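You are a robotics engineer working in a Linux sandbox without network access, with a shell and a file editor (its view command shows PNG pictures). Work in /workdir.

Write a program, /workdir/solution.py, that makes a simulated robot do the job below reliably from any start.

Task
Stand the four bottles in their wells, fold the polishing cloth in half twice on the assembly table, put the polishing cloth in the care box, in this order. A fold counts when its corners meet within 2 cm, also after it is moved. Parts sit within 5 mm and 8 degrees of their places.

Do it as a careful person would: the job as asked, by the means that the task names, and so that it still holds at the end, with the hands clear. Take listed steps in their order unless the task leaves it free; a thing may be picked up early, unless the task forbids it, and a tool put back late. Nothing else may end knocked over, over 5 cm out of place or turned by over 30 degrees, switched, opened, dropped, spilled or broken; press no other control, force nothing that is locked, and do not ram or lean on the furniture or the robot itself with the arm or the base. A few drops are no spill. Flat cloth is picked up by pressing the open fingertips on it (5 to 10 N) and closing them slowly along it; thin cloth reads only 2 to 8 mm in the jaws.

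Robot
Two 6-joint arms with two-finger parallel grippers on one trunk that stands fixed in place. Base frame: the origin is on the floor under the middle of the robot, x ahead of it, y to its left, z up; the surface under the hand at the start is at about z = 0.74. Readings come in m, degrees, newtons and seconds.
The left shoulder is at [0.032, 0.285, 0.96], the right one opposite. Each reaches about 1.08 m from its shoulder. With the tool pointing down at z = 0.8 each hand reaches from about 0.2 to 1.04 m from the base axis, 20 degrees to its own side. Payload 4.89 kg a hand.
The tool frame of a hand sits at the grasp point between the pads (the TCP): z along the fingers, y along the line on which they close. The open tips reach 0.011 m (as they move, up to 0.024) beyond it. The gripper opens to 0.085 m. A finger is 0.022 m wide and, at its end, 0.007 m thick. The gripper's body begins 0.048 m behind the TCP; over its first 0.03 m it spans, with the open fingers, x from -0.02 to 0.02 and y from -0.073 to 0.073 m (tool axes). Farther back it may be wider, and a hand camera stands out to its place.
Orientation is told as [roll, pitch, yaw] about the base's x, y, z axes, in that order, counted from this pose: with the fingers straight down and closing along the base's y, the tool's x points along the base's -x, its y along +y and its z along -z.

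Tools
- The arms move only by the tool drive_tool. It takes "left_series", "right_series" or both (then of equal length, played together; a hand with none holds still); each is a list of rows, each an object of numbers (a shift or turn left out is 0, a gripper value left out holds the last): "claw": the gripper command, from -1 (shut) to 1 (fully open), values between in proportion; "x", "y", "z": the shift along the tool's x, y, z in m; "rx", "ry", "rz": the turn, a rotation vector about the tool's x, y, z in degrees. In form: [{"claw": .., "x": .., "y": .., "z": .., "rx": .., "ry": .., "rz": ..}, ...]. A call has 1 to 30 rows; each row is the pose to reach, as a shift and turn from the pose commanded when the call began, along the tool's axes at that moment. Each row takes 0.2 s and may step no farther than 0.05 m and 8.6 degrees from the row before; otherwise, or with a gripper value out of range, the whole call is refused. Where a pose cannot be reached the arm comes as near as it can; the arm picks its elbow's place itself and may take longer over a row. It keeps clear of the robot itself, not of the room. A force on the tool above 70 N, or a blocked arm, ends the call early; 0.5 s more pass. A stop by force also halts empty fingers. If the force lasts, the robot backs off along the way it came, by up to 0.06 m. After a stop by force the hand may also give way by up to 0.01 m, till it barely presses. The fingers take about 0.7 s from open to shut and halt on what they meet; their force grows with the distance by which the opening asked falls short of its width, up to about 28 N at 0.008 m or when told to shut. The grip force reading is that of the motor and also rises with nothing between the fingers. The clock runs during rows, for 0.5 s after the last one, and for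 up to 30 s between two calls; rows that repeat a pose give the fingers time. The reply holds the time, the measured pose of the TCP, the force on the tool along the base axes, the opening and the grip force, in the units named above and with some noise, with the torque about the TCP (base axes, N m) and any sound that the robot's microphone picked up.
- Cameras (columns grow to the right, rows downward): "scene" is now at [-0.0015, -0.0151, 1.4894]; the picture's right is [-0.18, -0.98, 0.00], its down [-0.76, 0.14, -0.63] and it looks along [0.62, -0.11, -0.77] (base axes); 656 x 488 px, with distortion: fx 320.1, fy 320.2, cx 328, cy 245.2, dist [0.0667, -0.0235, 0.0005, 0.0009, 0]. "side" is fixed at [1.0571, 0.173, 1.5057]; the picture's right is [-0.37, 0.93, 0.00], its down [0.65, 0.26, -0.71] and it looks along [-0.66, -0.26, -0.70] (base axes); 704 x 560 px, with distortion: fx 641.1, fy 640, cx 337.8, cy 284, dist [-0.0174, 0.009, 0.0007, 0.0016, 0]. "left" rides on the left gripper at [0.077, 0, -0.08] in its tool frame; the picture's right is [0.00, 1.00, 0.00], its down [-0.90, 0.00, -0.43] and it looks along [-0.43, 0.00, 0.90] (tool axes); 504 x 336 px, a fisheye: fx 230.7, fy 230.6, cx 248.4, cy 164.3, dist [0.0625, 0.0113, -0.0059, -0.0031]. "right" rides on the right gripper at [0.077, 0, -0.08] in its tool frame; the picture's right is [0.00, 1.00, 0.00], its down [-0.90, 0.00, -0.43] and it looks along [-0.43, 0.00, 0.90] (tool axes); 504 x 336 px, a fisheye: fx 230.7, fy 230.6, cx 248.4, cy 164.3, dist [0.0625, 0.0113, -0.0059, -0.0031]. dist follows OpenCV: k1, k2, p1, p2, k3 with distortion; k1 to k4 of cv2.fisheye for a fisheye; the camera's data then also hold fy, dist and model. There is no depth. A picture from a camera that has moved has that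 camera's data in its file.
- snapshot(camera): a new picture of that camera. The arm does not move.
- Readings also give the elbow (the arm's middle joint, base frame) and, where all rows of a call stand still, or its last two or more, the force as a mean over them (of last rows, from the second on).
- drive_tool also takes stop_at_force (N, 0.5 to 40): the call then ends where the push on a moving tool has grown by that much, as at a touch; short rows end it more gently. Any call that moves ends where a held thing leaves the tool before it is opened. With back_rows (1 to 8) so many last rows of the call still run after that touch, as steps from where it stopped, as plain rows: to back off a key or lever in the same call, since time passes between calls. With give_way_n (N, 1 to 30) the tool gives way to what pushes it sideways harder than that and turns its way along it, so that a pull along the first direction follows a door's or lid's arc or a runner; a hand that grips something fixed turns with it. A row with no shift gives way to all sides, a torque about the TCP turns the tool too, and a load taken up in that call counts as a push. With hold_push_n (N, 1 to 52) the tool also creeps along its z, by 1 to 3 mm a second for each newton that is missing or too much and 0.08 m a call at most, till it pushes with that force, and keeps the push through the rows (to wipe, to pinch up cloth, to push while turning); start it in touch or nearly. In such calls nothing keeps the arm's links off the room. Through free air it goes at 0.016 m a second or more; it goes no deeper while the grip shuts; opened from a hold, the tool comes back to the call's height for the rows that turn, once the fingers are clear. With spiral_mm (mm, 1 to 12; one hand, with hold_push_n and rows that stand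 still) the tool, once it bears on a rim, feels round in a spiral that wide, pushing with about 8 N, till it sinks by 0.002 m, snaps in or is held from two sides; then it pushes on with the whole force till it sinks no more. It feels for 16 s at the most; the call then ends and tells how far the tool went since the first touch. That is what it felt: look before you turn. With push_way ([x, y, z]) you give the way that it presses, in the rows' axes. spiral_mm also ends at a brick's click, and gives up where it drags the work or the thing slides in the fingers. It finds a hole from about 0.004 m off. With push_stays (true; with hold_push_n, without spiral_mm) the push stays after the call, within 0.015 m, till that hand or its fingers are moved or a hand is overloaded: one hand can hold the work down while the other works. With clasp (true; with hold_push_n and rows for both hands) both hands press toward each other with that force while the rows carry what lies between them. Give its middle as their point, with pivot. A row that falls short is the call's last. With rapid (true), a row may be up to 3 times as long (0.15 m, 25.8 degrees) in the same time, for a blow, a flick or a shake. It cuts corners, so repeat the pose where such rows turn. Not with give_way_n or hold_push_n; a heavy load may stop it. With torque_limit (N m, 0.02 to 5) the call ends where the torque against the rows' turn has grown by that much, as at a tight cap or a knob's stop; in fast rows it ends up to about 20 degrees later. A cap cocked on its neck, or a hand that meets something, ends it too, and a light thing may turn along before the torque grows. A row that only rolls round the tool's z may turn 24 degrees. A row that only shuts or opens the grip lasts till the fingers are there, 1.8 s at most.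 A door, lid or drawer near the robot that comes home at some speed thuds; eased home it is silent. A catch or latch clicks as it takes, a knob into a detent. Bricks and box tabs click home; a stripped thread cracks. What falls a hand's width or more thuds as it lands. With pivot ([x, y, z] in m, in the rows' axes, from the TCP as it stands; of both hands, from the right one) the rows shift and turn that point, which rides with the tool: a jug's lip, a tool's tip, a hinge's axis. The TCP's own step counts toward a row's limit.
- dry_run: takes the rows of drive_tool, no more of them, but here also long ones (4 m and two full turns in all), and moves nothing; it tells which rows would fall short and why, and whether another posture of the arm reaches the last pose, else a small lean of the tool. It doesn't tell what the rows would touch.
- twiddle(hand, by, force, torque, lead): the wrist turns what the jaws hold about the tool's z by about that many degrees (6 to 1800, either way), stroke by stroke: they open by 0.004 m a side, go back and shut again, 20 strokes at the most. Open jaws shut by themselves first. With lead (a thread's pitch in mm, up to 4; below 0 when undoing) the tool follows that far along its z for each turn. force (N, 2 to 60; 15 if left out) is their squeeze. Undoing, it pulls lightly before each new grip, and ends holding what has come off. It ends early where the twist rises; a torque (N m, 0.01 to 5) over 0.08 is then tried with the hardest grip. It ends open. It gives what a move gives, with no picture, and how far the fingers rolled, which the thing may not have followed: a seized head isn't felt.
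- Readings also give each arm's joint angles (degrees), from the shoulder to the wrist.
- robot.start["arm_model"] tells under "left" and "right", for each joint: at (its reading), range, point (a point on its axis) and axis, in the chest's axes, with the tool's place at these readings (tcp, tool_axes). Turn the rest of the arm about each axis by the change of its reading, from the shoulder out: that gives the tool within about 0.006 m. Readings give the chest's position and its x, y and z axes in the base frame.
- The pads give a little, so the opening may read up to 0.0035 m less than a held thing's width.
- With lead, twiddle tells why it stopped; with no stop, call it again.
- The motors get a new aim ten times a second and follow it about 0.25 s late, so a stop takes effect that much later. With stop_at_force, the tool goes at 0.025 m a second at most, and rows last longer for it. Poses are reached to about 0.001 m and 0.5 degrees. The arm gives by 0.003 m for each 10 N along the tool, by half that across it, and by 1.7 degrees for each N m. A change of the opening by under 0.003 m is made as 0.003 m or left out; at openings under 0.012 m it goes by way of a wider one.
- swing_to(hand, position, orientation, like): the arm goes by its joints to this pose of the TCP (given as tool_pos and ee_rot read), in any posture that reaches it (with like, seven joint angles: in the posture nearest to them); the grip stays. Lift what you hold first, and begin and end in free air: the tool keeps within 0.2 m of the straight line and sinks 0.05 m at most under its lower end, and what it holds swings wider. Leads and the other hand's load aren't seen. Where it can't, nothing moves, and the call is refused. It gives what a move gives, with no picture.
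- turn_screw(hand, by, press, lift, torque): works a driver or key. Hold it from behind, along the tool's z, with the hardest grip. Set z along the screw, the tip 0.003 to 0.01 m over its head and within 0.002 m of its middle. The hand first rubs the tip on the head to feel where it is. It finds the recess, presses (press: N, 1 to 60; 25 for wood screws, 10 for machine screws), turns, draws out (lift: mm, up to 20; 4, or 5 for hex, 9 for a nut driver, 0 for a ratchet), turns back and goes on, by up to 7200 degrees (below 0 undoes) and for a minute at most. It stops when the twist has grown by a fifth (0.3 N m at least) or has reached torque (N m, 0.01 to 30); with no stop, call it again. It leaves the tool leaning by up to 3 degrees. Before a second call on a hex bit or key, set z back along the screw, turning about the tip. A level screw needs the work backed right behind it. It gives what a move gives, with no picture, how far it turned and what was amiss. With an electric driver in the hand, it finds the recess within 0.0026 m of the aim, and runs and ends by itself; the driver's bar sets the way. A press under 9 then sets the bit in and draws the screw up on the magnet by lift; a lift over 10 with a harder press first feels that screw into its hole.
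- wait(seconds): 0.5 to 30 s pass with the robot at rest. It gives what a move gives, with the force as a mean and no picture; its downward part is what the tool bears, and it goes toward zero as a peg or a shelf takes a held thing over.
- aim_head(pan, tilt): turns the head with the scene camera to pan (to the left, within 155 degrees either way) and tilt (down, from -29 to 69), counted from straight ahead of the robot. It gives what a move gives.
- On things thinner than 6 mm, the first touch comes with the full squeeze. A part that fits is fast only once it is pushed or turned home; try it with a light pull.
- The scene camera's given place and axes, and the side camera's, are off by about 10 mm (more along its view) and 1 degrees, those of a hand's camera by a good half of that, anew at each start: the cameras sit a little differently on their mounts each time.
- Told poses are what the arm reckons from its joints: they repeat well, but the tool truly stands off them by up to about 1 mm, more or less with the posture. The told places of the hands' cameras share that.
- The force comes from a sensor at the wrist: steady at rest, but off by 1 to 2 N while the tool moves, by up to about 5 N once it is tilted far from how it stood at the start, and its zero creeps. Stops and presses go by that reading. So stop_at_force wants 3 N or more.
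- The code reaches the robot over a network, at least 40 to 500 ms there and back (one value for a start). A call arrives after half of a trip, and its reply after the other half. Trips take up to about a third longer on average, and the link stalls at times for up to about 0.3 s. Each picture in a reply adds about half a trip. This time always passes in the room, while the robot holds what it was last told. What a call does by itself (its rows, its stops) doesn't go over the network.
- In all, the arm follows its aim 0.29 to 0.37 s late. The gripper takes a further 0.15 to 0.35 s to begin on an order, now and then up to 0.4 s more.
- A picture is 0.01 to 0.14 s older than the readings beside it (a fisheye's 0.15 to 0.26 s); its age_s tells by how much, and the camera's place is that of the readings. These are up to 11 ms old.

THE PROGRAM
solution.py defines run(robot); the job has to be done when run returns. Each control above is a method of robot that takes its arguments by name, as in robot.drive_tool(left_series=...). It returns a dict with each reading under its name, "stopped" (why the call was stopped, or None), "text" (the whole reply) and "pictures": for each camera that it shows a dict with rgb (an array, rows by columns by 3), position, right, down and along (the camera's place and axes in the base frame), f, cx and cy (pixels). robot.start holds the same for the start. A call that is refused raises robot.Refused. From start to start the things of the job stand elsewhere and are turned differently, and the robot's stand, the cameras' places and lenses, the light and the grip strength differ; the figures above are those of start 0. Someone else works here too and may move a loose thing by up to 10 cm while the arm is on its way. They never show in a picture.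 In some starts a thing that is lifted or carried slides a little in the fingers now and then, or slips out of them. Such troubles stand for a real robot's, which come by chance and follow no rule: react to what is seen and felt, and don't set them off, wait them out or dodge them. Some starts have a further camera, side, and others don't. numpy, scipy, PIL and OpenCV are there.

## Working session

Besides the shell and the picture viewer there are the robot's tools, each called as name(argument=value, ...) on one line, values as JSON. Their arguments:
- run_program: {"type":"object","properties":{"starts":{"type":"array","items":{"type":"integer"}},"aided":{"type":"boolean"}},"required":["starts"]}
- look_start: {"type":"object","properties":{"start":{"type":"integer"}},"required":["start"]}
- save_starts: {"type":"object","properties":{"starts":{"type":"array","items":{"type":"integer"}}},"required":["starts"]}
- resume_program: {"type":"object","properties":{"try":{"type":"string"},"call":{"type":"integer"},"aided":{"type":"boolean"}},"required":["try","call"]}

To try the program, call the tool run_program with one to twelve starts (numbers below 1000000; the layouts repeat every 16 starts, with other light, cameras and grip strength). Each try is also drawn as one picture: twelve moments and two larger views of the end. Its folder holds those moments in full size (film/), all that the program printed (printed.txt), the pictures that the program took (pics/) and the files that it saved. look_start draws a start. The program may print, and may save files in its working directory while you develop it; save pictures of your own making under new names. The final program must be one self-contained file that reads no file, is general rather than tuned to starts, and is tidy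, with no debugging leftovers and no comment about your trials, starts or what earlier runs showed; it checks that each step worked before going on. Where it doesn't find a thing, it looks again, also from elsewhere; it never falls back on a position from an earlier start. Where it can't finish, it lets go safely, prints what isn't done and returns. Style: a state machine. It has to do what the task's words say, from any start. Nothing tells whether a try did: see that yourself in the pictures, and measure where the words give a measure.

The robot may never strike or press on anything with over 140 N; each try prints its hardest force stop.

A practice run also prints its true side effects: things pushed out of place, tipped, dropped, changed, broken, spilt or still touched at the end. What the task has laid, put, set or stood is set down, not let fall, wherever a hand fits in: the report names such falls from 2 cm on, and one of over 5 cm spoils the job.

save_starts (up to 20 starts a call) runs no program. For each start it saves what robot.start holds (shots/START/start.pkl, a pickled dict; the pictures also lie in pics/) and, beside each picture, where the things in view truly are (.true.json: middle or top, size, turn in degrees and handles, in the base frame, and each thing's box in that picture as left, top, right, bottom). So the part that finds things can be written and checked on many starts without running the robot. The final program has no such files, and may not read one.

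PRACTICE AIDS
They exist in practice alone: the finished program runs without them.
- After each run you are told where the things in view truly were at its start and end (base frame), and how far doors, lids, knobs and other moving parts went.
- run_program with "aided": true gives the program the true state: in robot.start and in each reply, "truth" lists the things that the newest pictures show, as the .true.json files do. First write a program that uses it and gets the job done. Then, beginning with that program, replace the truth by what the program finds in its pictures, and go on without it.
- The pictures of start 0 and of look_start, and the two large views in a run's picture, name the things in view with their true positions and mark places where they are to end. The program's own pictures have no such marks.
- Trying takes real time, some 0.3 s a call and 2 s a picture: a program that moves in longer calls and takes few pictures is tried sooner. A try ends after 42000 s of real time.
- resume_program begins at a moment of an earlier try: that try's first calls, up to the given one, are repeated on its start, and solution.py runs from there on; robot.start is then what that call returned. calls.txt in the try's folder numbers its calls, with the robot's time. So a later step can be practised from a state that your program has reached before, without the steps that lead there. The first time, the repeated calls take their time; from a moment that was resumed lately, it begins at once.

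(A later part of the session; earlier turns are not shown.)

```bash
cd /workdir; cat src/55_cloth.py src/75_clothplan.py
```

```text
# ---------------------------------------------------------------- seeing the cloth

CLOTH = 0.32


class Tip:
    """A pointed place of the cloth's outline, the way it points, and how much it looks like a corner."""

    def __init__(self, point, out, sharpness):
        self.point, self.out, self.sharpness = point, out, sharpness


class Outline:
    """The cloth's outline on a level plane: a ring of points, anticlockwise, one for each millimetre."""

    def __init__(self, shots, z, centre, half, bottles=()):
        grid = Grid(centre, half, 0.001 if half < 0.2 else 0.0015)
        points = grid.points(z)
        green = np.full(grid.shape, np.inf, np.float32)
        for shot in shots:
            known = shot.known * ~silhouette_mask(shot.lens, bottles)
            layers = sample(np.dstack([shot.colour("green"), known]), shot.lens.project(points))
            green = np.where(layers[..., 1] > 0.9, np.minimum(green, layers[..., 0]), green)
        seen = np.isfinite(green)
        mask = cv2.morphologyEx((seen & (green > 0.5)).astype(np.uint8), cv2.MORPH_OPEN, np.ones((2, 2), np.uint8))
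        mask = ndimage.binary_fill_holes(largest_part(mask > 0))
        self.area = mask.sum() * grid.cell ** 2
        if self.area < 0.002:
            raise Trouble("the cloth is not seen")
        ring = grid.xy(max(cv2.findContours(mask.astype(np.uint8), cv2.RETR_EXTERNAL, cv2.CHAIN_APPROX_NONE)[0],
                           key=len)[:, 0])
        ring = ndimage.gaussian_filter1d(ring, 1.0, axis=0, mode="wrap")
        ring = ring if cv2.contourArea(ring.astype(np.float32), oriented=True) > 0 else ring[::-1]
        ring = np.vstack([ring, ring[:1]])
        run = np.r_[0, np.cumsum(np.linalg.norm(np.diff(ring, axis=0), axis=1))]
        marks = np.arange(0, run[-1], 0.001)
        self.ring = np.column_stack([np.interp(marks, run, ring[:, 0]), np.interp(marks, run, ring[:, 1]), 0 * marks])
        clear = ndimage.binary_erosion(seen, iterations=3).astype(np.float32)
        self.seen = sample(clear, grid.uv(self.ring)) > 0.9
        self.middle = at(grid.xy(np.argwhere(mask).mean(0)[::-1]), 0.0)

    def _stretch(self, index, first, last):
        return np.arange(index + first, index + last + 1) % len(self.ring)

    def tips(self):
        """The pointed places, the most corner-like first."""
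        ring, sharpness, out = self.ring, 0.0, 0.0
        for reach in (10, 30):
            a, b = ring - np.roll(ring, reach, 0), np.roll(ring, -reach, 0) - ring
            bend = np.degrees(np.arctan2(np.cross(a, b)[:, 2], (a * b).sum(1)))
            sharpness, out = sharpness + np.minimum(bend, 100 + 0.1 * bend) / 180, a - b
        seen = ndimage.minimum_filter1d(self.seen, 25, mode="wrap")
        peaks = np.flatnonzero((sharpness == ndimage.maximum_filter1d(sharpness, 41, mode="wrap")) & seen)
        return [Tip(ring[i], unit(out[i]), sharpness[i]) for i in peaks[np.argsort(-sharpness[peaks])]
                if sharpness[i] > 0.5]

    def corner(self, near, out, reach):
        """The corner that points this way near a place, and by how much it is blunt; None if it isn't seen."""
        close = np.flatnonzero(np.linalg.norm(self.ring - near, axis=1) < reach + 0.01)
        if not len(close):
            return None, np.inf
        index = close[np.argmax(self.ring[close] @ out)]
        tip = self.ring[index]
        if np.linalg.norm(tip - near) > reach or not self.seen[self._stretch(index, -15, 15)].all():
            return None, np.inf
        lines = []
        for side in (self._stretch(index, -45, -8), self._stretch(index, 8, 45)):
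            points = self.ring[side[self.seen[side]], :2]
            normal = np.linalg.svd(points - points.mean(0))[2][1]
            lines.append([*normal, normal @ points.mean(0)])
        lines = np.array(lines)
        if abs(np.linalg.det(lines[:, :2])) < 0.85:
            return tip, 0.02
        meet = at(np.linalg.solve(lines[:, :2], lines[:, 2]), 0.0)
        return meet, np.linalg.norm(meet - tip)

    def edge(self, near, out):
        """Where the edge that faces this way passes by a place; None if it isn't seen there."""
        offset = self.ring - near
        close = (np.abs(offset @ np.cross(UP, out)) < 0.011) & (np.abs(offset @ out) < 0.025) & self.seen
        return near + out * np.percentile(offset[close] @ out, 70) if close.sum() > 8 else None

    def square(self, near, a, b):
        """Where the edges that face a and b would meet, whatever steps the layers make at the corner itself."""
        edges = [self.edge(near - 0.035 * other, out) for out, other in ((a, b), (b, a))]
        if edges[0] is None or edges[1] is None:
            return None
        return near + a * ((edges[0] - near) @ a) + b * ((edges[1] - near) @ b)

    def oblong(self, ahead):
        """The corners (near right, far right, far left, near left) if the outline is an oblong; else None."""
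        rect = cv2.boxPoints(cv2.minAreaRect(self.ring[:, :2].astype(np.float32)))
        sides = [unit(at(side, 0.0)) for side in rect - np.roll(rect, 1, 0)]
        ahead = max(sides, key=lambda side: side @ ahead)
        left, corners = np.cross(UP, ahead), []
        for out in (-ahead - left, ahead - left, ahead + left, left - ahead):
            corner, blunt = self.corner(at(rect[np.argmax(rect @ out[:2])], 0.0), unit(out), 0.04)
            if blunt > 0.016:
                return None
            corners.append(corner)
        corners = np.array(corners)
        filled = self.area / cv2.contourArea(corners[:, :2].astype(np.float32))
        return corners if abs(filled - 1) < 0.08 else None


def sides_of(corners):
    """The lengths of the right, far, left and near side."""
    return np.linalg.norm(np.roll(corners, -1, 0) - corners, axis=1)
# ---------------------------------------------------------------- planning with the cloth

AHEAD, LEFTWARD = heading(0), heading(90)
SIDES = {LEFT: LEFTWARD, RIGHT: -LEFTWARD}
TIP_OPENING = 0.046
# The hands' way as they draw the hanging cloth out: ahead of its later middle, and up.
LAYING = [(-0.235, 1.05), (-0.18, 0.975), (-0.07, 0.875), (0.06, 0.79), (0.115, 0.772)]
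# The cloth's depth and width after no, one and two folds.
SHAPES = [(0.314, 0.318), (0.158, 0.32), (0.162, 0.158)]
# The outer fingertip's way in a fold: its share of the way, its height and the hand's lean.
RISING = [(0.06, 0.038, 6), (0.25, 0.093, 6), (0.5, 0.117, 6)]
SINKING = [(0.78, 0.09, 6), (0.88, 0.062, 6), (0.96, 0.027, 8)]
# Its way as it draws the folded cloth off the table: outward and up. Then in the box: leftward of the middle and up.
PEELING = [(0.015, 0.04, 5), (0.05, 0.085, 30)]
STOWING = [(0.16, 0.075, 35), (0.09, 0.075, 35), (0.04, 0.07, 35), (0.0, 0.06, 30), (-0.03, 0.042, 20)]
# One hand's way as it draws the cloth out by a tip: along the way, from the middle of the folding place, and up.
DRAWING = [(-0.27, 1.22), (-0.22, 1.12), (-0.1, 0.98), (0.06, 0.84), (0.21, 0.775)]
PIN_LEAN, SINK_STEP = 10, 0.012


class Pinch:
    """How an edge of so many layers is pinched, and how it is laid down again.

    The outer fingertip comes to rest at the height pin, with a flap of cloth beyond it that falls flat."""

    def __init__(self, width, lean, inset, thickness, flap, pin, opening):
        self.width, self.lean, self.inset, self.thickness = width, lean, inset, thickness
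        self.flap, self.pin, self.opening = flap, pin, opening


PINCHES = [Pinch(width=0.036, lean=6, inset=0.047, thickness=(0.0015, 0.009), flap=0.030, pin=0.006, opening=0.05),
           Pinch(width=0.048, lean=8, inset=0.06, thickness=(0.005, 0.017), flap=0.060, pin=0.016, opening=0.068),
           Pinch(width=0.054, lean=13, inset=0.078, thickness=(0.008, 0.03), flap=0.044, pin=0.024, opening=0.058)]


def folds_of(corners):
    """The number of folds that fits an oblong of this size; None if none does."""
    for folds, shape in enumerate(SHAPES):
        if corners is not None and np.abs(sides_of(corners) - 2 * list(shape)).max() < 0.024:
            return folds
    return None


def down_frame(camera):
    """The fingers straight down, with the camera on this side."""
    x = unit(camera * [1, 1, 0])
    return np.column_stack([x, np.cross(x, UP), -UP])


def finger_pose(point, out, camera, lean, width):
    """The pose in which the fingers close along out, with the outer one's tip at the point and, by lean, the lower."""
    along = np.cross(UP, out)
    frame = turn(along, lean) @ down_frame(along * np.sign(along @ camera))
    return point - tip_reach(width) * frame[:, 2] - width / 2 * np.sign(frame[:, 1] @ out) * frame[:, 1], frame


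def edge_pose(point, out, camera, pinch):
    """The pose that presses one fingertip on the table just outside an edge, and the other on the cloth."""
    tip = at(point + 0.005 * out, TABLE + 0.007 * math.sin(math.radians(pinch.lean)) - 0.004)
    return finger_pose(tip, out, camera, pinch.lean, pinch.width)


def tip_pose(room, arm, tip, outward):
    """The pose in which the arm pinches a tip and can then turn it outward; None if there is none."""
    spot = tip.point - 0.018 * tip.out
    floor = room.support(spot + finger_points(TIP_OPENING)[:, [1]] * np.cross(UP, tip.out))
    position = at(spot, np.nan_to_num(floor, nan=TABLE).max() + tip_reach(TIP_OPENING) - 0.001)
    for swing in (0, 10, -10, 20, -20, 30, -30):
        frame = down_frame(turn(UP, swing) @ tip.out)
        twist = arm.roll(position, frame) - arm.roll(position, down_frame(outward))
        if arm.reaches(position, frame) and arm.reaches(position + 0.1 * UP, frame, 0.004) and abs(twist) < 150 \
                and clearance(room, arm, (position + 0.006 * UP, frame), TIP_OPENING, cloth=False) > 0.002:
            return position, frame
    return None


def choose_tips(room, outline):
    """A tip for each hand: the two that are most likely to be the ends of one edge of the cloth."""
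    tips, best = outline.tips()[:7], (2.2, None)
    for a in tips:
        for b in tips:
            span = np.linalg.norm(a.point - b.point)
            side = unit(a.point - b.point)
            merit = min(a.sharpness, 1.05) + min(b.sharpness, 1.05) + 3 * span + 0.1 * side[1] + 0.02 * (a.point + b.point)[0]
            if 0.15 < span < CLOTH + 0.012 and side[1] > -0.1 and merit > best[0]:
                poses = {LEFT: tip_pose(room, LEFT, a, LEFTWARD), RIGHT: tip_pose(room, RIGHT, b, -LEFTWARD)}
                if None not in poses.values() and np.linalg.norm(poses[LEFT][0] - poses[RIGHT][0]) > 0.15:
                    best = merit, {LEFT: a, RIGHT: b}
    return best[1]


def bare_table(room):
    points = room.grid.points(TABLE)
    return room.table & (room.clutter == 0) & (room.board.off_board(points) > 0.004) & (room.box.outside(points) > 0.06)


def folding_place(room):
    """The middle of a bare part of the table where both arms reach the open cloth, in line with the box if it can be."""
    roomy = ndimage.minimum_filter(bare_table(room), int((CLOTH + 0.065) / room.grid.cell), mode="constant")
    spots = room.grid.points(0.0)[roomy]
    if not len(spots):
        raise Trouble("no room on the table to spread the cloth")
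    cost = np.linalg.norm((spots - room.box.floor - CLOTH / 4 * AHEAD) * [2, 1, 0], axis=1)
    for arm, side in SIDES.items():
        cost += 10 * np.maximum(np.linalg.norm((spots + 0.16 * AHEAD + 0.11 * side - arm.base)[:, :2], axis=1) - 0.86, 0)
    return spots[np.argmin(cost)]


def hanging_pose(arm, position, roll):
    """A pose for a hand from which the cloth hangs; the higher it is, the more its fingers point outward."""
    outward = unit((position - arm.base) * [1, 1, 0])
    return position, arm.rolled(position, unit(max(0.0, position[2] - 0.85) / 0.37 * outward - UP), roll)


def drawing_way(room, arm, roll):
    """The poses in which one hand draws the hanging cloth out near the folding place; None if there is no room."""
    place, bare = folding_place(room), ndimage.distance_transform_edt(bare_table(room)) * room.grid.cell
    options = [(np.linalg.norm(shift) + 0.15 * abs(heading(way)[0]), place + shift, heading(way))
               for shift in Grid((0, 0), 0.18, 0.03).points(0.0).reshape(-1, 3) for way in range(-180, 180, 30)]
    for _, middle, way in sorted(options, key=lambda option: option[0]):
        spots = np.array([at(middle + along * way, z) for along, z in DRAWING])
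        if room.at(bare, np.vstack([spots, spots[-1] + 0.04 * way])).min() > 0.09:
            poses = [hanging_pose(arm, spot, roll) for spot in spots]
            if all(arm.reaches(*pose, spare=0.03) for pose in poses):
                return poses
    return None
```

```bash
cd /workdir; cat src/85_clothjob.py
```

```text
class ClothStates(BottleStates):

    def find_cloth(self):
        """Look over the whole table for the cloth."""
        rig, room = self.rig, self.room
        for looks in FIRST_LOOKS:
            self.glide(looks, OPEN)
            shots = [rig.shot(arm) for arm in looks]
            room.map_table(shots)
            room.map_cloth(shots)
            if room.cloth_middle() is not None:
                self.cloth_at = room.cloth_middle()
                return self.inspect_cloth
        raise Trouble("the cloth is not seen")

    def look_at_cloth(self):
        """Both hands look down on the cloth, each from its own side."""
        rig, room = self.rig, self.room
        for _ in range(3):
            self.glide({arm: within_reach(arm, at(self.cloth_at + 0.1 * side, 0.99), down_frame(side))
                        for arm, side in SIDES.items()}, OPEN)
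            outline = Outline([rig.shot(arm) for arm in SIDES], TABLE + 0.004, self.cloth_at, 0.36, room.others(None))
            aimed, self.cloth_at = self.cloth_at, outline.middle
            if np.linalg.norm(outline.middle - aimed) < 0.04:
                break
        return outline

    def inspect_cloth(self):
        """Judge from the cloth's outline what is to be done with it next."""
        room = self.room
        self.outline = self.look_at_cloth()
        self.corners = self.outline.oblong(AHEAD)
        folds = folds_of(self.corners)
        on_table = (room.support(self.outline.ring) == TABLE).mean() > 0.97
        if on_table and folds in (0, self.folds) and self.fold_is_true(folds):
            self.folds = folds
            return (self.first_fold, self.second_fold, self.check_box)[folds]
        return self.start_over(layered=bool(folds or self.folds))

    def start_over(self, layered):
        """The state that opens the cloth out again. Where corners lie on each other, one hand must part them first."""
        self.folds, self.lower, self.layered = 0, [], layered
        self.tries["spread"] += 1
        return self.drag_cloth if layered or self.tries["spread"] > 2 else self.spread_cloth

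    def fold_is_true(self, folds):
        """Whether, by the outline, the corners just laid over meet those that were seen beneath them."""
        lower, self.lower, errors = self.lower, [], [0.0]
        for corner, toward in lower:
            offsets = self.corners - corner
            near = np.argmin(np.linalg.norm(offsets, axis=1))
            spine = max((offsets[near - 1], offsets[(near + 1) % 4]), key=lambda offset: offset @ toward)
            errors.append(np.linalg.norm(offsets[near]))
            errors.append(2 * (spine @ toward - SHAPES[folds][folds - 1]) if folds else 0.0)
        return max(errors) < 0.03

    def pinch(self, poses, newtons):
        """Press the open fingertips down at these poses and close them. Gives what each hand then holds."""
        rig = self.rig
        idle = {arm: rig.force(arm)[2] for arm in poses}
        rig.go({arm: [(position + 0.016 * UP, frame)] for arm, (position, frame) in poses.items()})
        rig.move({arm: [pose] for arm, pose in poses.items()}, step=0.008)
        for _ in range(4):
            excess = {arm: rig.force(arm)[2] - idle[arm] - newtons for arm in poses}
            if max(map(abs, excess.values())) < 2.5:
                break
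            rig.move({arm: [rig.shifted(arm, np.clip(excess[arm] / 2500, -0.002, 0.008) * UP)] for arm in poses})
        self.pinching = list(poses)
        rig.grip({arm: 0.0 for arm in poses}, lift=0.0012)
        return {arm: rig.width(arm) for arm in poses}

    def carry(self, ways, **options):
        """Move hands that hold the cloth, and check that they still do."""
        self.rig.go(ways, **options)
        if min(self.rig.width(arm) for arm in ways) < 0.0012:
            raise Trouble("the cloth has left the fingers")

    def release(self, opening, rise=0.0):
        rig, arms = self.rig, self.pinching
        rig.grip({arm: opening for arm in arms}, lift=rise)
        self.pinching = []
        rig.go({arm: [rig.shifted(arm, 0.09 * UP)] for arm in arms})

    def pinch_tips(self, tips, outward):
        """Look at each tip from close by, then pinch it. False if the cloth no longer lies as it did."""
        rig, room = self.rig, self.room
        poses = {arm: tip_pose(room, arm, tip, outward[arm]) for arm, tip in tips.items()}
        self.glide({arm: (position + 0.075 * UP, frame) for arm, (position, frame) in poses.items()}, TIP_OPENING)
        for arm, tip in tips.items():
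            floor = poses[arm][0][2] - tip_reach(TIP_OPENING)
            near = [t for t in Outline([rig.shot(arm)], floor + 0.007, tip.point, 0.15, room.others(None)).tips()
                    if np.linalg.norm(t.point - tip.point) < 0.025 and angle(t.out, tip.out) < 40]
            poses[arm] = tip_pose(room, arm, near[0], outward[arm]) if near else None
            if poses[arm] is None:
                return False
        if min(self.pinch(poses, 4.0).values()) < 0.0012:
            raise Trouble("a tip of the cloth was missed")
        return True

    def pinch_top_layer(self, arm, tip):
        """Pinch up the top layer alone, a little way in from a tip, with a light touch."""
        rig, width = self.rig, 0.03
        frame = tip_pose(self.room, arm, tip, tip.out)[1]
        self.glide({arm: (at(tip.point - 0.035 * tip.out, TABLE + 0.06 + tip_reach(width)), frame)}, width)
        idle = rig.force(arm)[2]
        rig.move({arm: [rig.shifted(arm, -0.063 * UP)]}, step=0.004, stop_at_force=3)
        for _ in range(4):
            excess = rig.force(arm)[2] - idle - 2.0
            if abs(excess) < 0.5:
                break
            rig.move({arm: [rig.shifted(arm, np.clip(excess / 1000, -0.003, 0.003) * UP)]}, pause=1)
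        self.pinching = [arm]
        rig.grip({arm: 0.0}, lift=tip_reach(0.0) - tip_reach(width))

    def spread_cloth(self):
        """Take two neighbouring corners, let the cloth hang from them, and draw it out flat on the table."""
        rig = self.rig
        tips = choose_tips(self.room, self.outline)
        if tips is None:
            return self.drag_cloth
        if not self.pinch_tips(tips, SIDES):
            return self.inspect_cloth
        place = folding_place(self.room)
        span = np.linalg.norm(rig.told[LEFT][0] - rig.told[RIGHT][0])
        start, rise = (rig.told[LEFT][0] + rig.told[RIGHT][0]) / 2, 0.1 * UP
        hang, swing = at(place - 0.24 * AHEAD, 1.09), wrap(90 - bearing(rig.told[LEFT][0] - rig.told[RIGHT][0]))
        ways = {}
        for arm, side in SIDES.items():
            position, frame = rig.told[arm]
            twist = wrap(bearing(side) - bearing(frame[:, 0]))
            ways[arm] = [(position + rise, frame)] + [
                (start + rise + (hang - start - rise) * [s, s, math.sqrt(s)] + turn(UP, s * swing) @ (position - start) * 0.98,
                 turn(UP, s * twist) @ frame) for s in (0.25, 0.5, 0.75, 1.0)]
        self.carry(ways)
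        rig.move({arm: [(hang + (CLOTH / 2 - 0.005) * side, down_frame(side))] for arm, side in SIDES.items()},
                 step=0.005, stop_at_force=3)
        span = np.linalg.norm(rig.told[LEFT][0] - rig.told[RIGHT][0])
        self.carry({arm: [(at(place + x * AHEAD + span / 2 * side, z), down_frame(side)) for x, z in LAYING]
                    for arm, side in SIDES.items()})
        self.release(0.04, rise=0.004)
        self.cloth_at = place
        return self.inspect_cloth

    def drag_cloth(self):
        """Lift the cloth by one tip, so that it falls open, and draw it out over the folding place."""
        rig, room, middle = self.rig, self.room, self.outline.middle
        options = []
        loose = self.layered * (LEFTWARD - AHEAD)
        for tip in sorted(self.outline.tips(),
                          key=lambda tip: -tip.sharpness - 4 * np.linalg.norm(tip.point - middle) - tip.out @ loose):
            for arm in SIDES:
                pose = tip_pose(room, arm, tip, tip.out)
                way = pose and drawing_way(room, arm, arm.roll(*pose))
                if way:
                    options.append((arm, tip, way))
                    break
        if not options:
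            raise Trouble("no tip of the cloth is within reach")
        arm, tip, way = options[self.tries["drag"] // 2 % len(options)]
        self.tries["drag"] += 1
        self.glide({other: PARK[other] for other in SIDES if other is not arm})
        if self.layered:
            self.pinch_top_layer(arm, tip)
        elif not self.pinch_tips({arm: tip}, {arm: tip.out}):
            return self.inspect_cloth
        position, roll = rig.told[arm][0], arm.roll(*rig.told[arm])
        self.carry({arm: [within_reach(arm, *hanging_pose(arm, at(position, z), roll)) for z in (0.85, 1.0, way[0][0][2])]
                    + way[:1]}, pause=4)
        self.carry({arm: way[1:]})
        self.release(0.04, rise=0.004)
        self.cloth_at, self.tries["spread"] = (way[0][0] + way[-1][0]) * [0.5, 0.5, 0], 0
        return self.inspect_cloth

    def find_corner(self, arm, near, a, b, reach):
        """The outline that this hand sees, and in it the corner of the edges that face a and b, or None."""
        outline = Outline([self.rig.shot(arm)], TABLE + 0.004 + 0.003 * self.folds, near, 0.15)
        corner, blunt = outline.corner(near, unit(a + b), reach)
        if blunt > 0.022:
            return outline, None
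        return outline, outline.square(corner, a, b) if self.folds else corner

    def pinch_edge(self, ends, out):
        """Pinch the edge that faces out, each arm near the corner given to it, with its camera toward that corner.

        False if the cloth no longer lies as it did."""
        rig, pinch = self.rig, PINCHES[self.folds]
        self.glide({arm: (position + 0.045 * UP, frame) for arm, (corner, side) in ends.items()
                    for position, frame in [edge_pose(corner - pinch.inset * side, out, side, pinch)]}, pinch.width)
        poses = {}
        for arm, (corner, side) in ends.items():
            outline, corner = self.find_corner(arm, corner, out, side, 0.018)
            point = None if corner is None else outline.edge(corner - pinch.inset * side, out)
            if point is None:
                return False
            poses[arm] = edge_pose(point, out, side, pinch)
        for width in self.pinch(poses, 7.0).values():
            if not pinch.thickness[0] < width < pinch.thickness[1]:
                raise Trouble("the fingers have not all the layers of the cloth's edge")
        return True

    def lay_down(self, pins, out):
        """Set each outer fingertip on its pin's place and keep it there while the other finger lets the flap fall."""
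        rig, pinch = self.rig, PINCHES[self.folds]
        self.carry({arm: [finger_pose(point, out, side, PIN_LEAN, rig.width(arm))] for arm, (point, side) in pins.items()},
                   step=0.012)
        for _ in range(3):
            steps = {}
            for arm, (point, side) in pins.items():
                widths = [rig.width(arm), *np.linspace(max(0.013, rig.width(arm) + 0.004), pinch.opening, 9)]
                steps[arm] = [(*finger_pose(point, out, side, PIN_LEAN, width), asked)
                              for width, asked in zip(widths + widths[-1:], widths[1:] + 2 * widths[-1:])]
            if not rig.play(steps):
                break
        self.pinching = []
        rig.go({arm: [rig.shifted(arm, 0.09 * UP)] for arm in pins})

    def fold(self, hands, toward, aside=0.0):
        """Lay the edge that faces toward over the one opposite; aside is an allowance on the aim.

        Each hand has the corner that it carries, the corner that this is to meet, and the side that they are on."""
        rig, pinch = self.rig, PINCHES[self.folds]
        if not all(arm.reaches(*edge_pose(upper - pinch.inset * side, toward, side, pinch), spare=0.002)
                   for arm, (upper, _, side) in hands.items()):
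            return self.start_over(layered=self.folds > 0)
        if not self.pinch_edge({arm: (upper, side) for arm, (upper, _, side) in hands.items()}, toward):
            return self.inspect_cloth
        starts = {arm: rig.told[arm][0] for arm in hands}
        lowers = {arm: lower for arm, (_, lower, _) in hands.items()}

        def pin(arm):
            return at(lowers[arm] + pinch.flap * toward - pinch.inset * hands[arm][2] + aside, TABLE + pinch.pin)

        def arc(marks, raised):
            return {arm: [finger_pose(at(starts[arm] + share * (pin(arm) - starts[arm]), TABLE + raised + z), toward,
                                      hands[arm][2], lean, rig.width(arm)) for share, z, lean in marks] for arm in hands}

        self.carry(arc(RISING, 0.0), pause=1)
        for arm, (_, lower, side) in hands.items():
            lowers[arm] = self.find_corner(arm, lower, -toward, side, 0.045)[1]
            if lowers[arm] is None:
                raise Trouble("the lower corner of the cloth is not seen")
        self.carry(arc(SINKING, pinch.pin), step=SINK_STEP)
        self.lay_down({arm: (pin(arm), hands[arm][2]) for arm in hands}, toward)
        self.folds, self.tries["spread"] = self.folds + 1, 0
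        self.lower = [(lower, toward) for lower in lowers.values()]
        self.cloth_at = self.cloth_at - CLOTH / 4 * toward
        return self.inspect_cloth

    def first_fold(self):
        """Both hands bring the far edge onto the near one.

        The upper layer is set a little to the left, as it will be the inner one of the second fold."""
        near_right, far_right, far_left, near_left = self.corners
        left = unit(far_left + near_left - far_right - near_right)
        return self.fold({LEFT: (far_left, near_left, left), RIGHT: (far_right, near_right, -left)},
                         np.cross(left, UP), 0.0095 * left)

    def second_fold(self):
        """The right hand brings the right edge onto the left one, so that the new crease faces the box."""
        near_right, _, _, near_left = self.corners
        right = unit(near_right - near_left)
        self.glide({LEFT: PARK[LEFT]})
        return self.fold({RIGHT: (near_right, near_left, np.cross(right, UP))}, right)

    def check_box(self):
        """Before the cloth is taken up, see that the box and the bottles are where they were."""
        self.glide({LEFT: PARK[LEFT]})
        return self.stow_cloth if self.bottles_stand(self.look_into_box()) else self.choose_bottle

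    def look_into_box(self):
        return self.look(RIGHT, self.room.box.point(-0.12, 0, 0), 1.08)

    def stow_cloth(self):
        """Pinch the middle of the last crease and draw the cloth, low and flat, over the rim onto the floor of the box."""
        rig, box, pinch = self.rig, self.room.box, PINCHES[2]
        near_right, far_right, _, _ = self.corners
        ahead = unit(far_right - near_right)
        right = np.cross(ahead, UP)
        if not self.pinch_edge({RIGHT: (near_right, -ahead)}, right):
            return self.inspect_cloth
        start, width, (ahead_in_box, left) = rig.told[RIGHT][0], rig.width(RIGHT), box.axes.T[:2]
        middle = box.floor + (pinch.inset - CLOTH / 4 + 0.008) * ahead_in_box
        self.carry({RIGHT: [finger_pose(at(start + x * right, TABLE + z), -right, -ahead, lean, width)
                            for x, z, lean in PEELING]
                    + [finger_pose(middle + y * left + z * UP, left, -ahead_in_box, lean, width)
                       for y, z, lean in STOWING]}, step=0.03)
        self.lay_down({RIGHT: (middle + (pinch.flap - CLOTH / 4) * left + pinch.pin * UP, -ahead_in_box)}, left)
        self.cloth_at = box.floor * [1, 1, 0]
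        return self.square_cloth

    def lies_in_box(self, shot):
        """Whether the shot shows the cloth within the box, at the size that two folds give it."""
        room = self.room
        self.outline = Outline([shot], BOX_FLOOR + 0.012, self.cloth_at, 0.3, room.others(None))
        size = np.array(cv2.minAreaRect(self.outline.ring[:, :2].astype(np.float32))[1])
        return (room.box.outside(self.outline.ring).max() < 0.003 and np.abs(size - CLOTH / 2).max() < 0.025
                and self.outline.area > 0.85 * size.prod())

    def square_cloth(self):
        """Rest the shut fingers lightly on the loose corners and slide them against the box's wall, to even them."""
        rig, box = self.rig, self.room.box
        if not self.lies_in_box(self.look_into_box()):
            return self.inspect_cloth
        ring = box.local(self.outline.ring)
        left = ring[ring[:, 0] < ring[:, 0].min() + 0.05, 1].max()
        near = ring[ring[:, 1] > left - 0.05, 0].min()
        frames = [turn(box.axes[:, 1], lean) @ down_frame(-box.axes[:, 0]) for lean in (0, -10, -20)]

        def pose(y, z):
            poses = [(box.point(near + 0.04, y - 0.035, BOX_FLOOR + z) - tip_reach(0.0) * frame[:, 2], frame)
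                     for frame in frames]
            return next((pose for pose in poses if RIGHT.reaches(*pose)), poses[-1])

        self.glide({RIGHT: pose(left, 0.05)}, 0.0)
        rig.go({RIGHT: [pose(left, 0.015), pose(BOX_HALF_WIDTH + 0.009, 0.015)]}, step=0.008, pause=1)
        rig.go({RIGHT: [pose(BOX_HALF_WIDTH + 0.009, 0.1)]})
        return self.check_result

    def check_result(self):
        """See that the cloth lies folded within the box, and the bottles still stand in their wells."""
        shot = self.look_into_box()
        self.stowed = self.lies_in_box(shot)
        if not self.bottles_stand(shot):
            return self.choose_bottle
        return self.finish if self.stowed else self.inspect_cloth
```

```bash
cd /workdir; cat src/60_motion.py src/70_plan.py
```

```text
# ---------------------------------------------------------------- the arms

class Arm:
    """The kinematics of one arm; the left one is the mirror image of the right."""

    UPPER, FORE, OFFSET, LINK, HAND = 0.425, 0.392, 0.127, 0.1, 0.242

    def __init__(self, name):
        self.name = name
        self.flip = np.ones(3) if name == "right" else MIRROR
        self.base = np.array([0.06, -0.42, 0.96]) * self.flip

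    def _wrist(self, position, z):
        centre = position - self.HAND * z
        out = (centre - self.base) * self.flip
        swing = bearing(out) - math.degrees(math.asin(min(1.0, self.OFFSET / max(np.hypot(*out[:2]), 1e-6))))
        across = heading(swing + 90) * self.flip
        return centre, across, unit(np.cross(z * self.flip, across * self.flip)) * self.flip

    def roll(self, position, frame):
        """The angle of the last joint."""
        link = self._wrist(position, frame[:, 2])[2]
        return math.degrees(math.atan2(np.cross(-link, frame[:, 0]) @ frame[:, 2], -link @ frame[:, 0]))

    def rolled(self, position, z, roll):
        """The tool frame along z in which the last joint has this angle."""
        x = turn(z, roll) @ -self._wrist(position, z)[2]
        return np.column_stack([x, np.cross(z, x), z])

    def reaches(self, position, frame, spare=0.012):
        centre, across, link = self._wrist(position, frame[:, 2])
        span = np.linalg.norm(centre - self.LINK * link - self.OFFSET * across - self.base)
        return (0.22 < span < self.UPPER + self.FORE - spare and abs(frame[:, 2] @ across) < 0.93
                and abs(self.roll(position, frame)) < 168 and link[2] < 0.9)

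    def links(self, position, frame):
        """Points on the wrist and the end of the forearm."""
        centre, across, link = self._wrist(position, frame[:, 2])
        corner = centre - self.LINK * link
        return np.vstack([centre + WRIST_DRUM @ frame_about(link).T, corner + FOREARM_DRUM @ frame_about(across).T])


LEFT, RIGHT = Arm("left"), Arm("right")
WRIST_DRUM, FOREARM_DRUM = drum(0.046, (-0.15, 0.06), 0.03, 10), drum(0.05, (-0.19, 0.0), 0.03, 10)
HAND_BODY = np.vstack(palm_parts(0.012) + [
    drum(0.042, (-0.3, -0.1), 0.025, 12), block((-0.062, -0.04), (-0.02, 0.02), (-0.135, -0.088), 0.012),
    CAMERA_AT + block((-0.02, 0.02), (-0.018, 0.018), (-0.035, 0.004), 0.012) @ CAMERA_AXES.T])


@functools.lru_cache(maxsize=None)
def finger_points(width):
    return np.vstack(finger_parts(width, 0.011))


def between(arm, start, goal, step, turn_step):
    """Poses from start to goal, in small steps that keep the last joint within its range."""
    (p0, r0), (p1, r1) = start, goal
    spin = Rotation.from_matrix(r0.T @ r1).as_rotvec()
    roll0, roll1 = arm.roll(p0, r0), arm.roll(p1, r1)
    swing = Rotation.from_matrix(turn_onto(r0[:, 2], r1[:, 2])).as_rotvec()

    def direct(s):
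        return p0 + s * (p1 - p0), r0 @ Rotation.from_rotvec(s * spin).as_matrix()

    def by_roll(s):
        p = p0 + s * (p1 - p0)
        return p, arm.rolled(p, Rotation.from_rotvec(s * swing).apply(r0[:, 2]), roll0 + s * (roll1 - roll0))

    way = by_roll if math.degrees(np.linalg.norm(spin)) > 35 or abs(roll1 - roll0) > 120 else direct
    probe = [way(s) for s in np.linspace(0, 1, 9)]
    turned = 8 * max(angle_between_frames(a[1], b[1]) for a, b in zip(probe, probe[1:]))
    return way, max(1, math.ceil(np.linalg.norm(p1 - p0) / step), math.ceil(turned / turn_step))


class Trouble(Exception):
    """A step did not go as planned."""


class Rig:
    """Moves the robot, and keeps its last readings and the poses that it was told."""

    def __init__(self, robot):
        self.robot, self.reply = robot, robot.start
        self.told = {arm: self.pose(arm) for arm in (LEFT, RIGHT)}
        self.fix, self.tint = {}, {}

    def pose(self, arm):
        return np.array(self.reply[arm.name + "_tool_pos"]), rpy(*self.reply[arm.name + "_ee_rot"])

    def force(self, arm):
        return np.array(self.reply[arm.name + "_force"])

    def moment(self, arm):
        return np.array(self.reply[arm.name + "_moment"])

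    def width(self, arm):
        return self.reply[arm.name + "_gripper_width"]

    def shifted(self, arm, shift):
        return self.told[arm][0] + shift, self.told[arm][1]

    def rest(self, seconds=0.5):
        self.reply = self.robot.wait(seconds=seconds)

    def play(self, steps, **options):
        """Run, for each arm, a list of (position, frame, opening or None). Gives why it was stopped, or None."""
        for first in range(0, len(next(iter(steps.values()))), 30):
            series = {}
            for arm, poses in steps.items():
                origin, axes = self.told[arm]
                series[arm.name + "_series"] = rows = []
                for position, frame, opening in poses[first:first + 30]:
                    values = [*(position - origin) @ axes, *Rotation.from_matrix(axes.T @ frame).as_rotvec(degrees=True)]
                    rows.append(dict(zip(("x", "y", "z", "rx", "ry", "rz"), map(float, values))))
                    if opening is not None:
                        rows[-1]["claw"] = float(np.clip(2 * opening / OPEN - 1, -1, 1))
            self.reply = self.robot.drive_tool(**series, **options)
            stopped = self.reply["stopped"]
            for arm, poses in steps.items():
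                self.told[arm] = poses[first:first + 30][-1][:2]
                if not stopped and np.linalg.norm(self.pose(arm)[0] - self.told[arm][0]) > 0.012:
                    stopped = f"the {arm.name} hand fell short"
            if stopped:
                self.told.update({arm: self.pose(arm) for arm in steps})
                return stopped
        return None

    def move(self, ways, step=0.045, turn_step=8.0, pause=0, **options):
        """Lead each arm through its waypoints, (position, frame[, opening]), all arms in time with each other."""
        here, steps = {arm: self.told[arm] for arm in ways}, {arm: [] for arm in ways}
        for goals in zip(*ways.values()):
            legs = [between(arm, here[arm], goal[:2], step, turn_step) for arm, goal in zip(ways, goals)]
            count = max(rows for _, rows in legs)
            if len(goals[0]) < 3 or goals[0][2] is None:
                count *= any(not np.allclose(a, b) for arm, goal in zip(ways, goals) for a, b in zip(here[arm], goal))
            for arm, goal, (way, _) in zip(ways, goals, legs):
                steps[arm] += [(*way((i + 1) / count), goal[2] if len(goal) > 2 else None) for i in range(count)]
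                here[arm] = goal[:2]
        return self.play({arm: poses + poses[-1:] * pause for arm, poses in steps.items()}, **options)

    def go(self, ways, **options):
        """A move through free air, which nothing should stop."""
        stopped = self.move(ways, **options)
        if stopped:
            raise Trouble(stopped)

    def trim(self, arm):
        """Take out what is left between the told and the measured pose of a hand at rest in free air."""
        goal, self.told[arm] = self.told[arm], self.pose(arm)
        self.go({arm: [goal]}, pause=1)

    def grip(self, openings, lift=0.0):
        """Set these arms' openings, even if something comes loose on the way."""
        goals = {arm: (*self.shifted(arm, lift * UP), opening) for arm, opening in openings.items()}
        for _ in range(3):
            if not self.play({arm: [goal] for arm, goal in goals.items()}):
                return
            goals = {arm: (*self.told[arm], opening) for arm, opening in openings.items()}

    def picture(self, arm):
        return self.robot.snapshot(camera=arm.name)["pictures"][arm.name]

    def shot(self, arm, picture=None):
        return Shot(picture or self.picture(arm), self.fix[arm], self.tint[arm], self.width(arm))
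# ---------------------------------------------------------------- planning around things

CRUISE = 0.94


def to_tool(bottle, pose):
    return bottle.moved(pose[1].T, -pose[1].T @ pose[0])


def from_tool(held, pose):
    return held.moved(pose[1], pose[0])


def pose_for(held, frame, foot):
    """The tool pose, in this frame, that puts a held bottle's foot at that place."""
    return foot - frame @ held.foot, frame


def within_reach(arm, position, frame):
    """This pose or, if the arm doesn't reach it, the nearest one at its height that it does."""
    out = (position - arm.base) * [1, 1, 0]
    for _ in range(30):
        if arm.reaches(position, frame, spare=0.02):
            break
        position = position + 0.02 * unit(out) * (1 if np.linalg.norm(out) < 0.4 else -1)
    return position, frame


def clearance(room, arm, pose, width, skip=None, load=None, cloth=True):
    """The least room that the hand, the wrist and a held bottle have in this pose."""
    position, frame = pose
    fingers = position + finger_points(round(width, 3)) @ frame.T
    body = np.vstack([position + HAND_BODY @ frame.T, arm.links(position, frame)])
    gaps = [room.distance(fingers, skip).min(), room.distance(body, skip).min() - 0.002,
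            fingers[:, 2].min() - TABLE + 0.006, body[:, 2].min() - TABLE - 0.004]
    if cloth:
        gaps += [room.over(room.cloth, fingers).min(), room.over(room.cloth, body).min() + 0.012]
    if load is not None:
        points = from_tool(load, pose).place(np.vstack([load.kind.body[::3], load.kind.cap[::3]]))
        gaps += [room.distance(points, skip).min(), room.over(room.cloth, points).min(), points[:, 2].min() - TABLE]
    return min(gaps)


def route(room, arm, start, goal, width, load=None, gap=0.018):
    """Waypoints (up, across, down) that keep clear of things; None if there are none.

    A bottle is carried as low as can be. An empty hand crosses above any bottle, wherever that may be put."""
    skip = None if load is None else load.kind
    low = min(start[0][2], goal[0][2])
    heights = np.arange(low, max(1.1, low + 0.01), 0.02)
    for height in heights if load is not None else sorted(heights, key=lambda z: (z < CRUISE - 0.02, abs(z - CRUISE))):
        a, b = [(at(p, max(p[2], height)), frame) for p, frame in (start, goal)]
        way, rows = between(arm, a, b, 0.025, 12.0)
        poses = [way(s) for s in np.linspace(0, 1, rows + 1)]
        if all(arm.reaches(*pose, spare=0.003) for pose in poses[1:]) and \
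                all(clearance(room, arm, pose, width, skip, load) > gap for pose in poses[::-1]):
            return [pose for pose, end in ((a, start), (b, goal)) if pose[0][2] > end[0][2] + 1e-6] + [goal]
    return None


class Grasp:
    """A way to take a bottle; slant is the angle between the fingers' direction and the bottle's axis."""

    def __init__(self, bottle, pose, width, slant, merit):
        self.pose, self.width, self.slant, self.merit = pose, width, slant, merit
        self.held = to_tool(bottle, pose)


def grasp_pose(room, bottle, frame, height):
    """The tool pose in this frame whose fingers cross the axis at that height, tips clear of what is under them."""
    position = bottle.along(height)
    tips = finger_points(round(2 * bottle.kind.radius, 3)) @ frame.T
    floor = bottle.place(bottle.kind.body)[:, 2].min()
    floor = max(TABLE, floor - 0.012) if floor < TABLE + 0.007 else floor
    short = max(0.0, floor + 0.0035 - (position[2] + tips[:, 2].min()))
    return position - frame[:, 2] * short / max(-frame[2, 2], 0.3), frame


def grasps(room, bottle):
    """The ways to take this bottle that are in reach and clear of things, the best first."""
    kind, found = bottle.kind, []
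    top_hold = max(kind.height - 0.038, 0.058)
    if bottle.tilt < 45:
        sides = [unit(np.cross(bottle.axis, heading(a))) for a in range(0, 360, 15)]
        options = [(0, top_hold, 0.03), (25, top_hold, 0.0), (40, top_hold - 0.005, -0.01)]
    else:
        sides = [sign * unit(np.cross(bottle.axis, UP)) for sign in (1, -1)]
        options = [(slant, share * kind.height, worth - 0.01 * abs(share - 0.5))
                   for slant, worth in ((50, 0.03), (45, 0.029), (57, 0.028), (65, 0.024), (90, 0.0), (110, -0.01),
                                        (130, -0.02))
                   for share in (0.3, 0.4, 0.5, 0.6, 0.69, 0.77)
                   if (slant >= 90 or share > 0.35) and share * kind.height < kind.height - 0.024]
    for slant, height, worth in options:
        if bottle.tilt < 45 and slant and any(g.merit > 0.033 for g in found):
            break
        for side in sides:
            toward = np.cross(side, bottle.axis)
            toward *= -1 if bottle.tilt >= 45 and toward[2] > 0 else 1
            z = toward * math.sin(math.radians(slant)) - bottle.axis * math.cos(math.radians(slant))
            pose = grasp_pose(room, bottle, np.column_stack([np.cross(side, z), side, z]), height)
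            if not (RIGHT.reaches(*pose) and RIGHT.reaches(pose[0] + 0.07 * UP, pose[1], spare=0.004)):
                continue
            body = pose[0] + HAND_BODY @ pose[1].T
            if bottle.distance(body).min() < 0.004:
                continue
            for gap in (0.011, 0.006):
                width = min(OPEN, 2 * kind.radius + 2 * gap)
                room_left = min(clearance(room, RIGHT, (pose[0] + lift * UP, pose[1]), width, kind) for lift in (0, 0.03))
                if room_left > 0.002:
                    merit = worth + min(room_left, gap) - 2e-5 * abs(abs(RIGHT.roll(*pose)) - 60)
                    found.append(Grasp(bottle, pose, width, slant, merit))
    return sorted(found, key=lambda g: -g.merit)


def frames_for(held, frame, axis, step):
    """Tool frames that lay the held bottle along the axis, turned about the upright in steps."""
    swung = turn_onto(frame @ held.axis, axis) @ frame
    return [turn(UP, a) @ swung for a in np.arange(0, 360, step)]


def free_spots(room, kind, near, reach):
    """Places on the table or the board with this much room around them, the nearest first."""
    points = room.grid.points(TABLE)[::5, ::5]
    inland = ndimage.distance_transform_edt(room.table & (room.cloth == 0) & (room.clutter == 0))[::5, ::5]
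    board = room.board.off_board(points)
    points[..., 2] = np.where(board < 0, BOARD_TOP, TABLE)
    good = (inland * room.grid.cell > reach + 0.02) & (room.box.outside(points) > reach + 0.025)
    good &= (board > reach + 0.008) | (board < -reach - 0.008)
    span = np.linalg.norm((points - RIGHT.base)[..., :2], axis=-1)
    good &= (span > 0.4) & (span < 0.83)
    for other in room.others(kind):
        good &= other.distance(points + 0.015 * UP) > reach + 0.035
    spots = points[good]
    return spots[np.argsort(np.linalg.norm(spots - at(near, TABLE), axis=1))]


def upright_place(room, held, pose):
    """A tool pose that stands the held bottle on a free spot; None if there is none."""
    kind, best = held.kind, (-np.inf, None)
    frames = frames_for(held, pose[1], UP, 20)
    for count, spot in enumerate(free_spots(room, kind, pose[0], kind.radius)[:150]):
        if best[1] is not None and count >= 20:
            break
        for frame in frames:
            goal = pose_for(held, frame, spot)
            cost = 0.04 * np.linalg.norm(goal[0] - pose[0]) + 1e-4 * abs(RIGHT.roll(*goal) - RIGHT.roll(*pose))
            if 0.025 - cost > best[0] and RIGHT.reaches(*goal, spare=0.03) and \
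                    RIGHT.reaches(goal[0] + 0.1 * UP - 0.05 * frame[:, 2], frame):
                room_left = clearance(room, RIGHT, goal, OPEN, kind)
                if room_left > 0.008 and min(room_left, 0.025) - cost > best[0]:
                    best = min(room_left, 0.025) - cost, goal
    return best[1]


def lying_place(room, held, pose):
    """A tool pose that lays the held bottle down where it can be taken at a slant and stood up."""
    kind = held.kind
    frames = frames_for(held, pose[1], unit(pose[1] @ held.axis * [1, 1, 0]), 30)
    frames.sort(key=lambda frame: angle_between_frames(frame, pose[1]))
    for spot in free_spots(room, kind, pose[0], kind.height / 2)[:60:2]:
        for frame in frames:
            axis = frame @ held.axis
            laid = Bottle(kind, spot + kind.radius * UP - axis * kind.height / 2, axis)
            goal = pose_for(held, frame, laid.foot)
            if RIGHT.reaches(*goal, spare=0.03) and clearance(room, RIGHT, goal, 2 * kind.radius + 0.02, kind) > 0.004:
                again = next(iter(grasps(room, laid)), None)
                if again and again.slant < 60 and again.merit > 0.033 and upright_place(room, again.held, again.pose):
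                    return goal
    return None


def well_frame(room, held, pose):
    """The tool frame in which the held bottle goes into its well with the most room for the hand."""
    best, width = (0.001, None), 2 * held.kind.radius + 0.01
    for frame in frames_for(held, pose[1], UP, 10):
        goal = pose_for(held, frame, room.box.well(held.kind))
        if RIGHT.reaches(*goal) and RIGHT.reaches(goal[0] + 0.14 * UP, frame):
            merit = min(clearance(room, RIGHT, goal, width, held.kind), 0.012)
            merit += 0.002 * abs(frame[:, 1] @ room.box.axes[:, 0]) - 5e-6 * abs(RIGHT.roll(*goal) - RIGHT.roll(*pose))
            if merit > best[0]:
                best = merit, frame
    return best[1]
```

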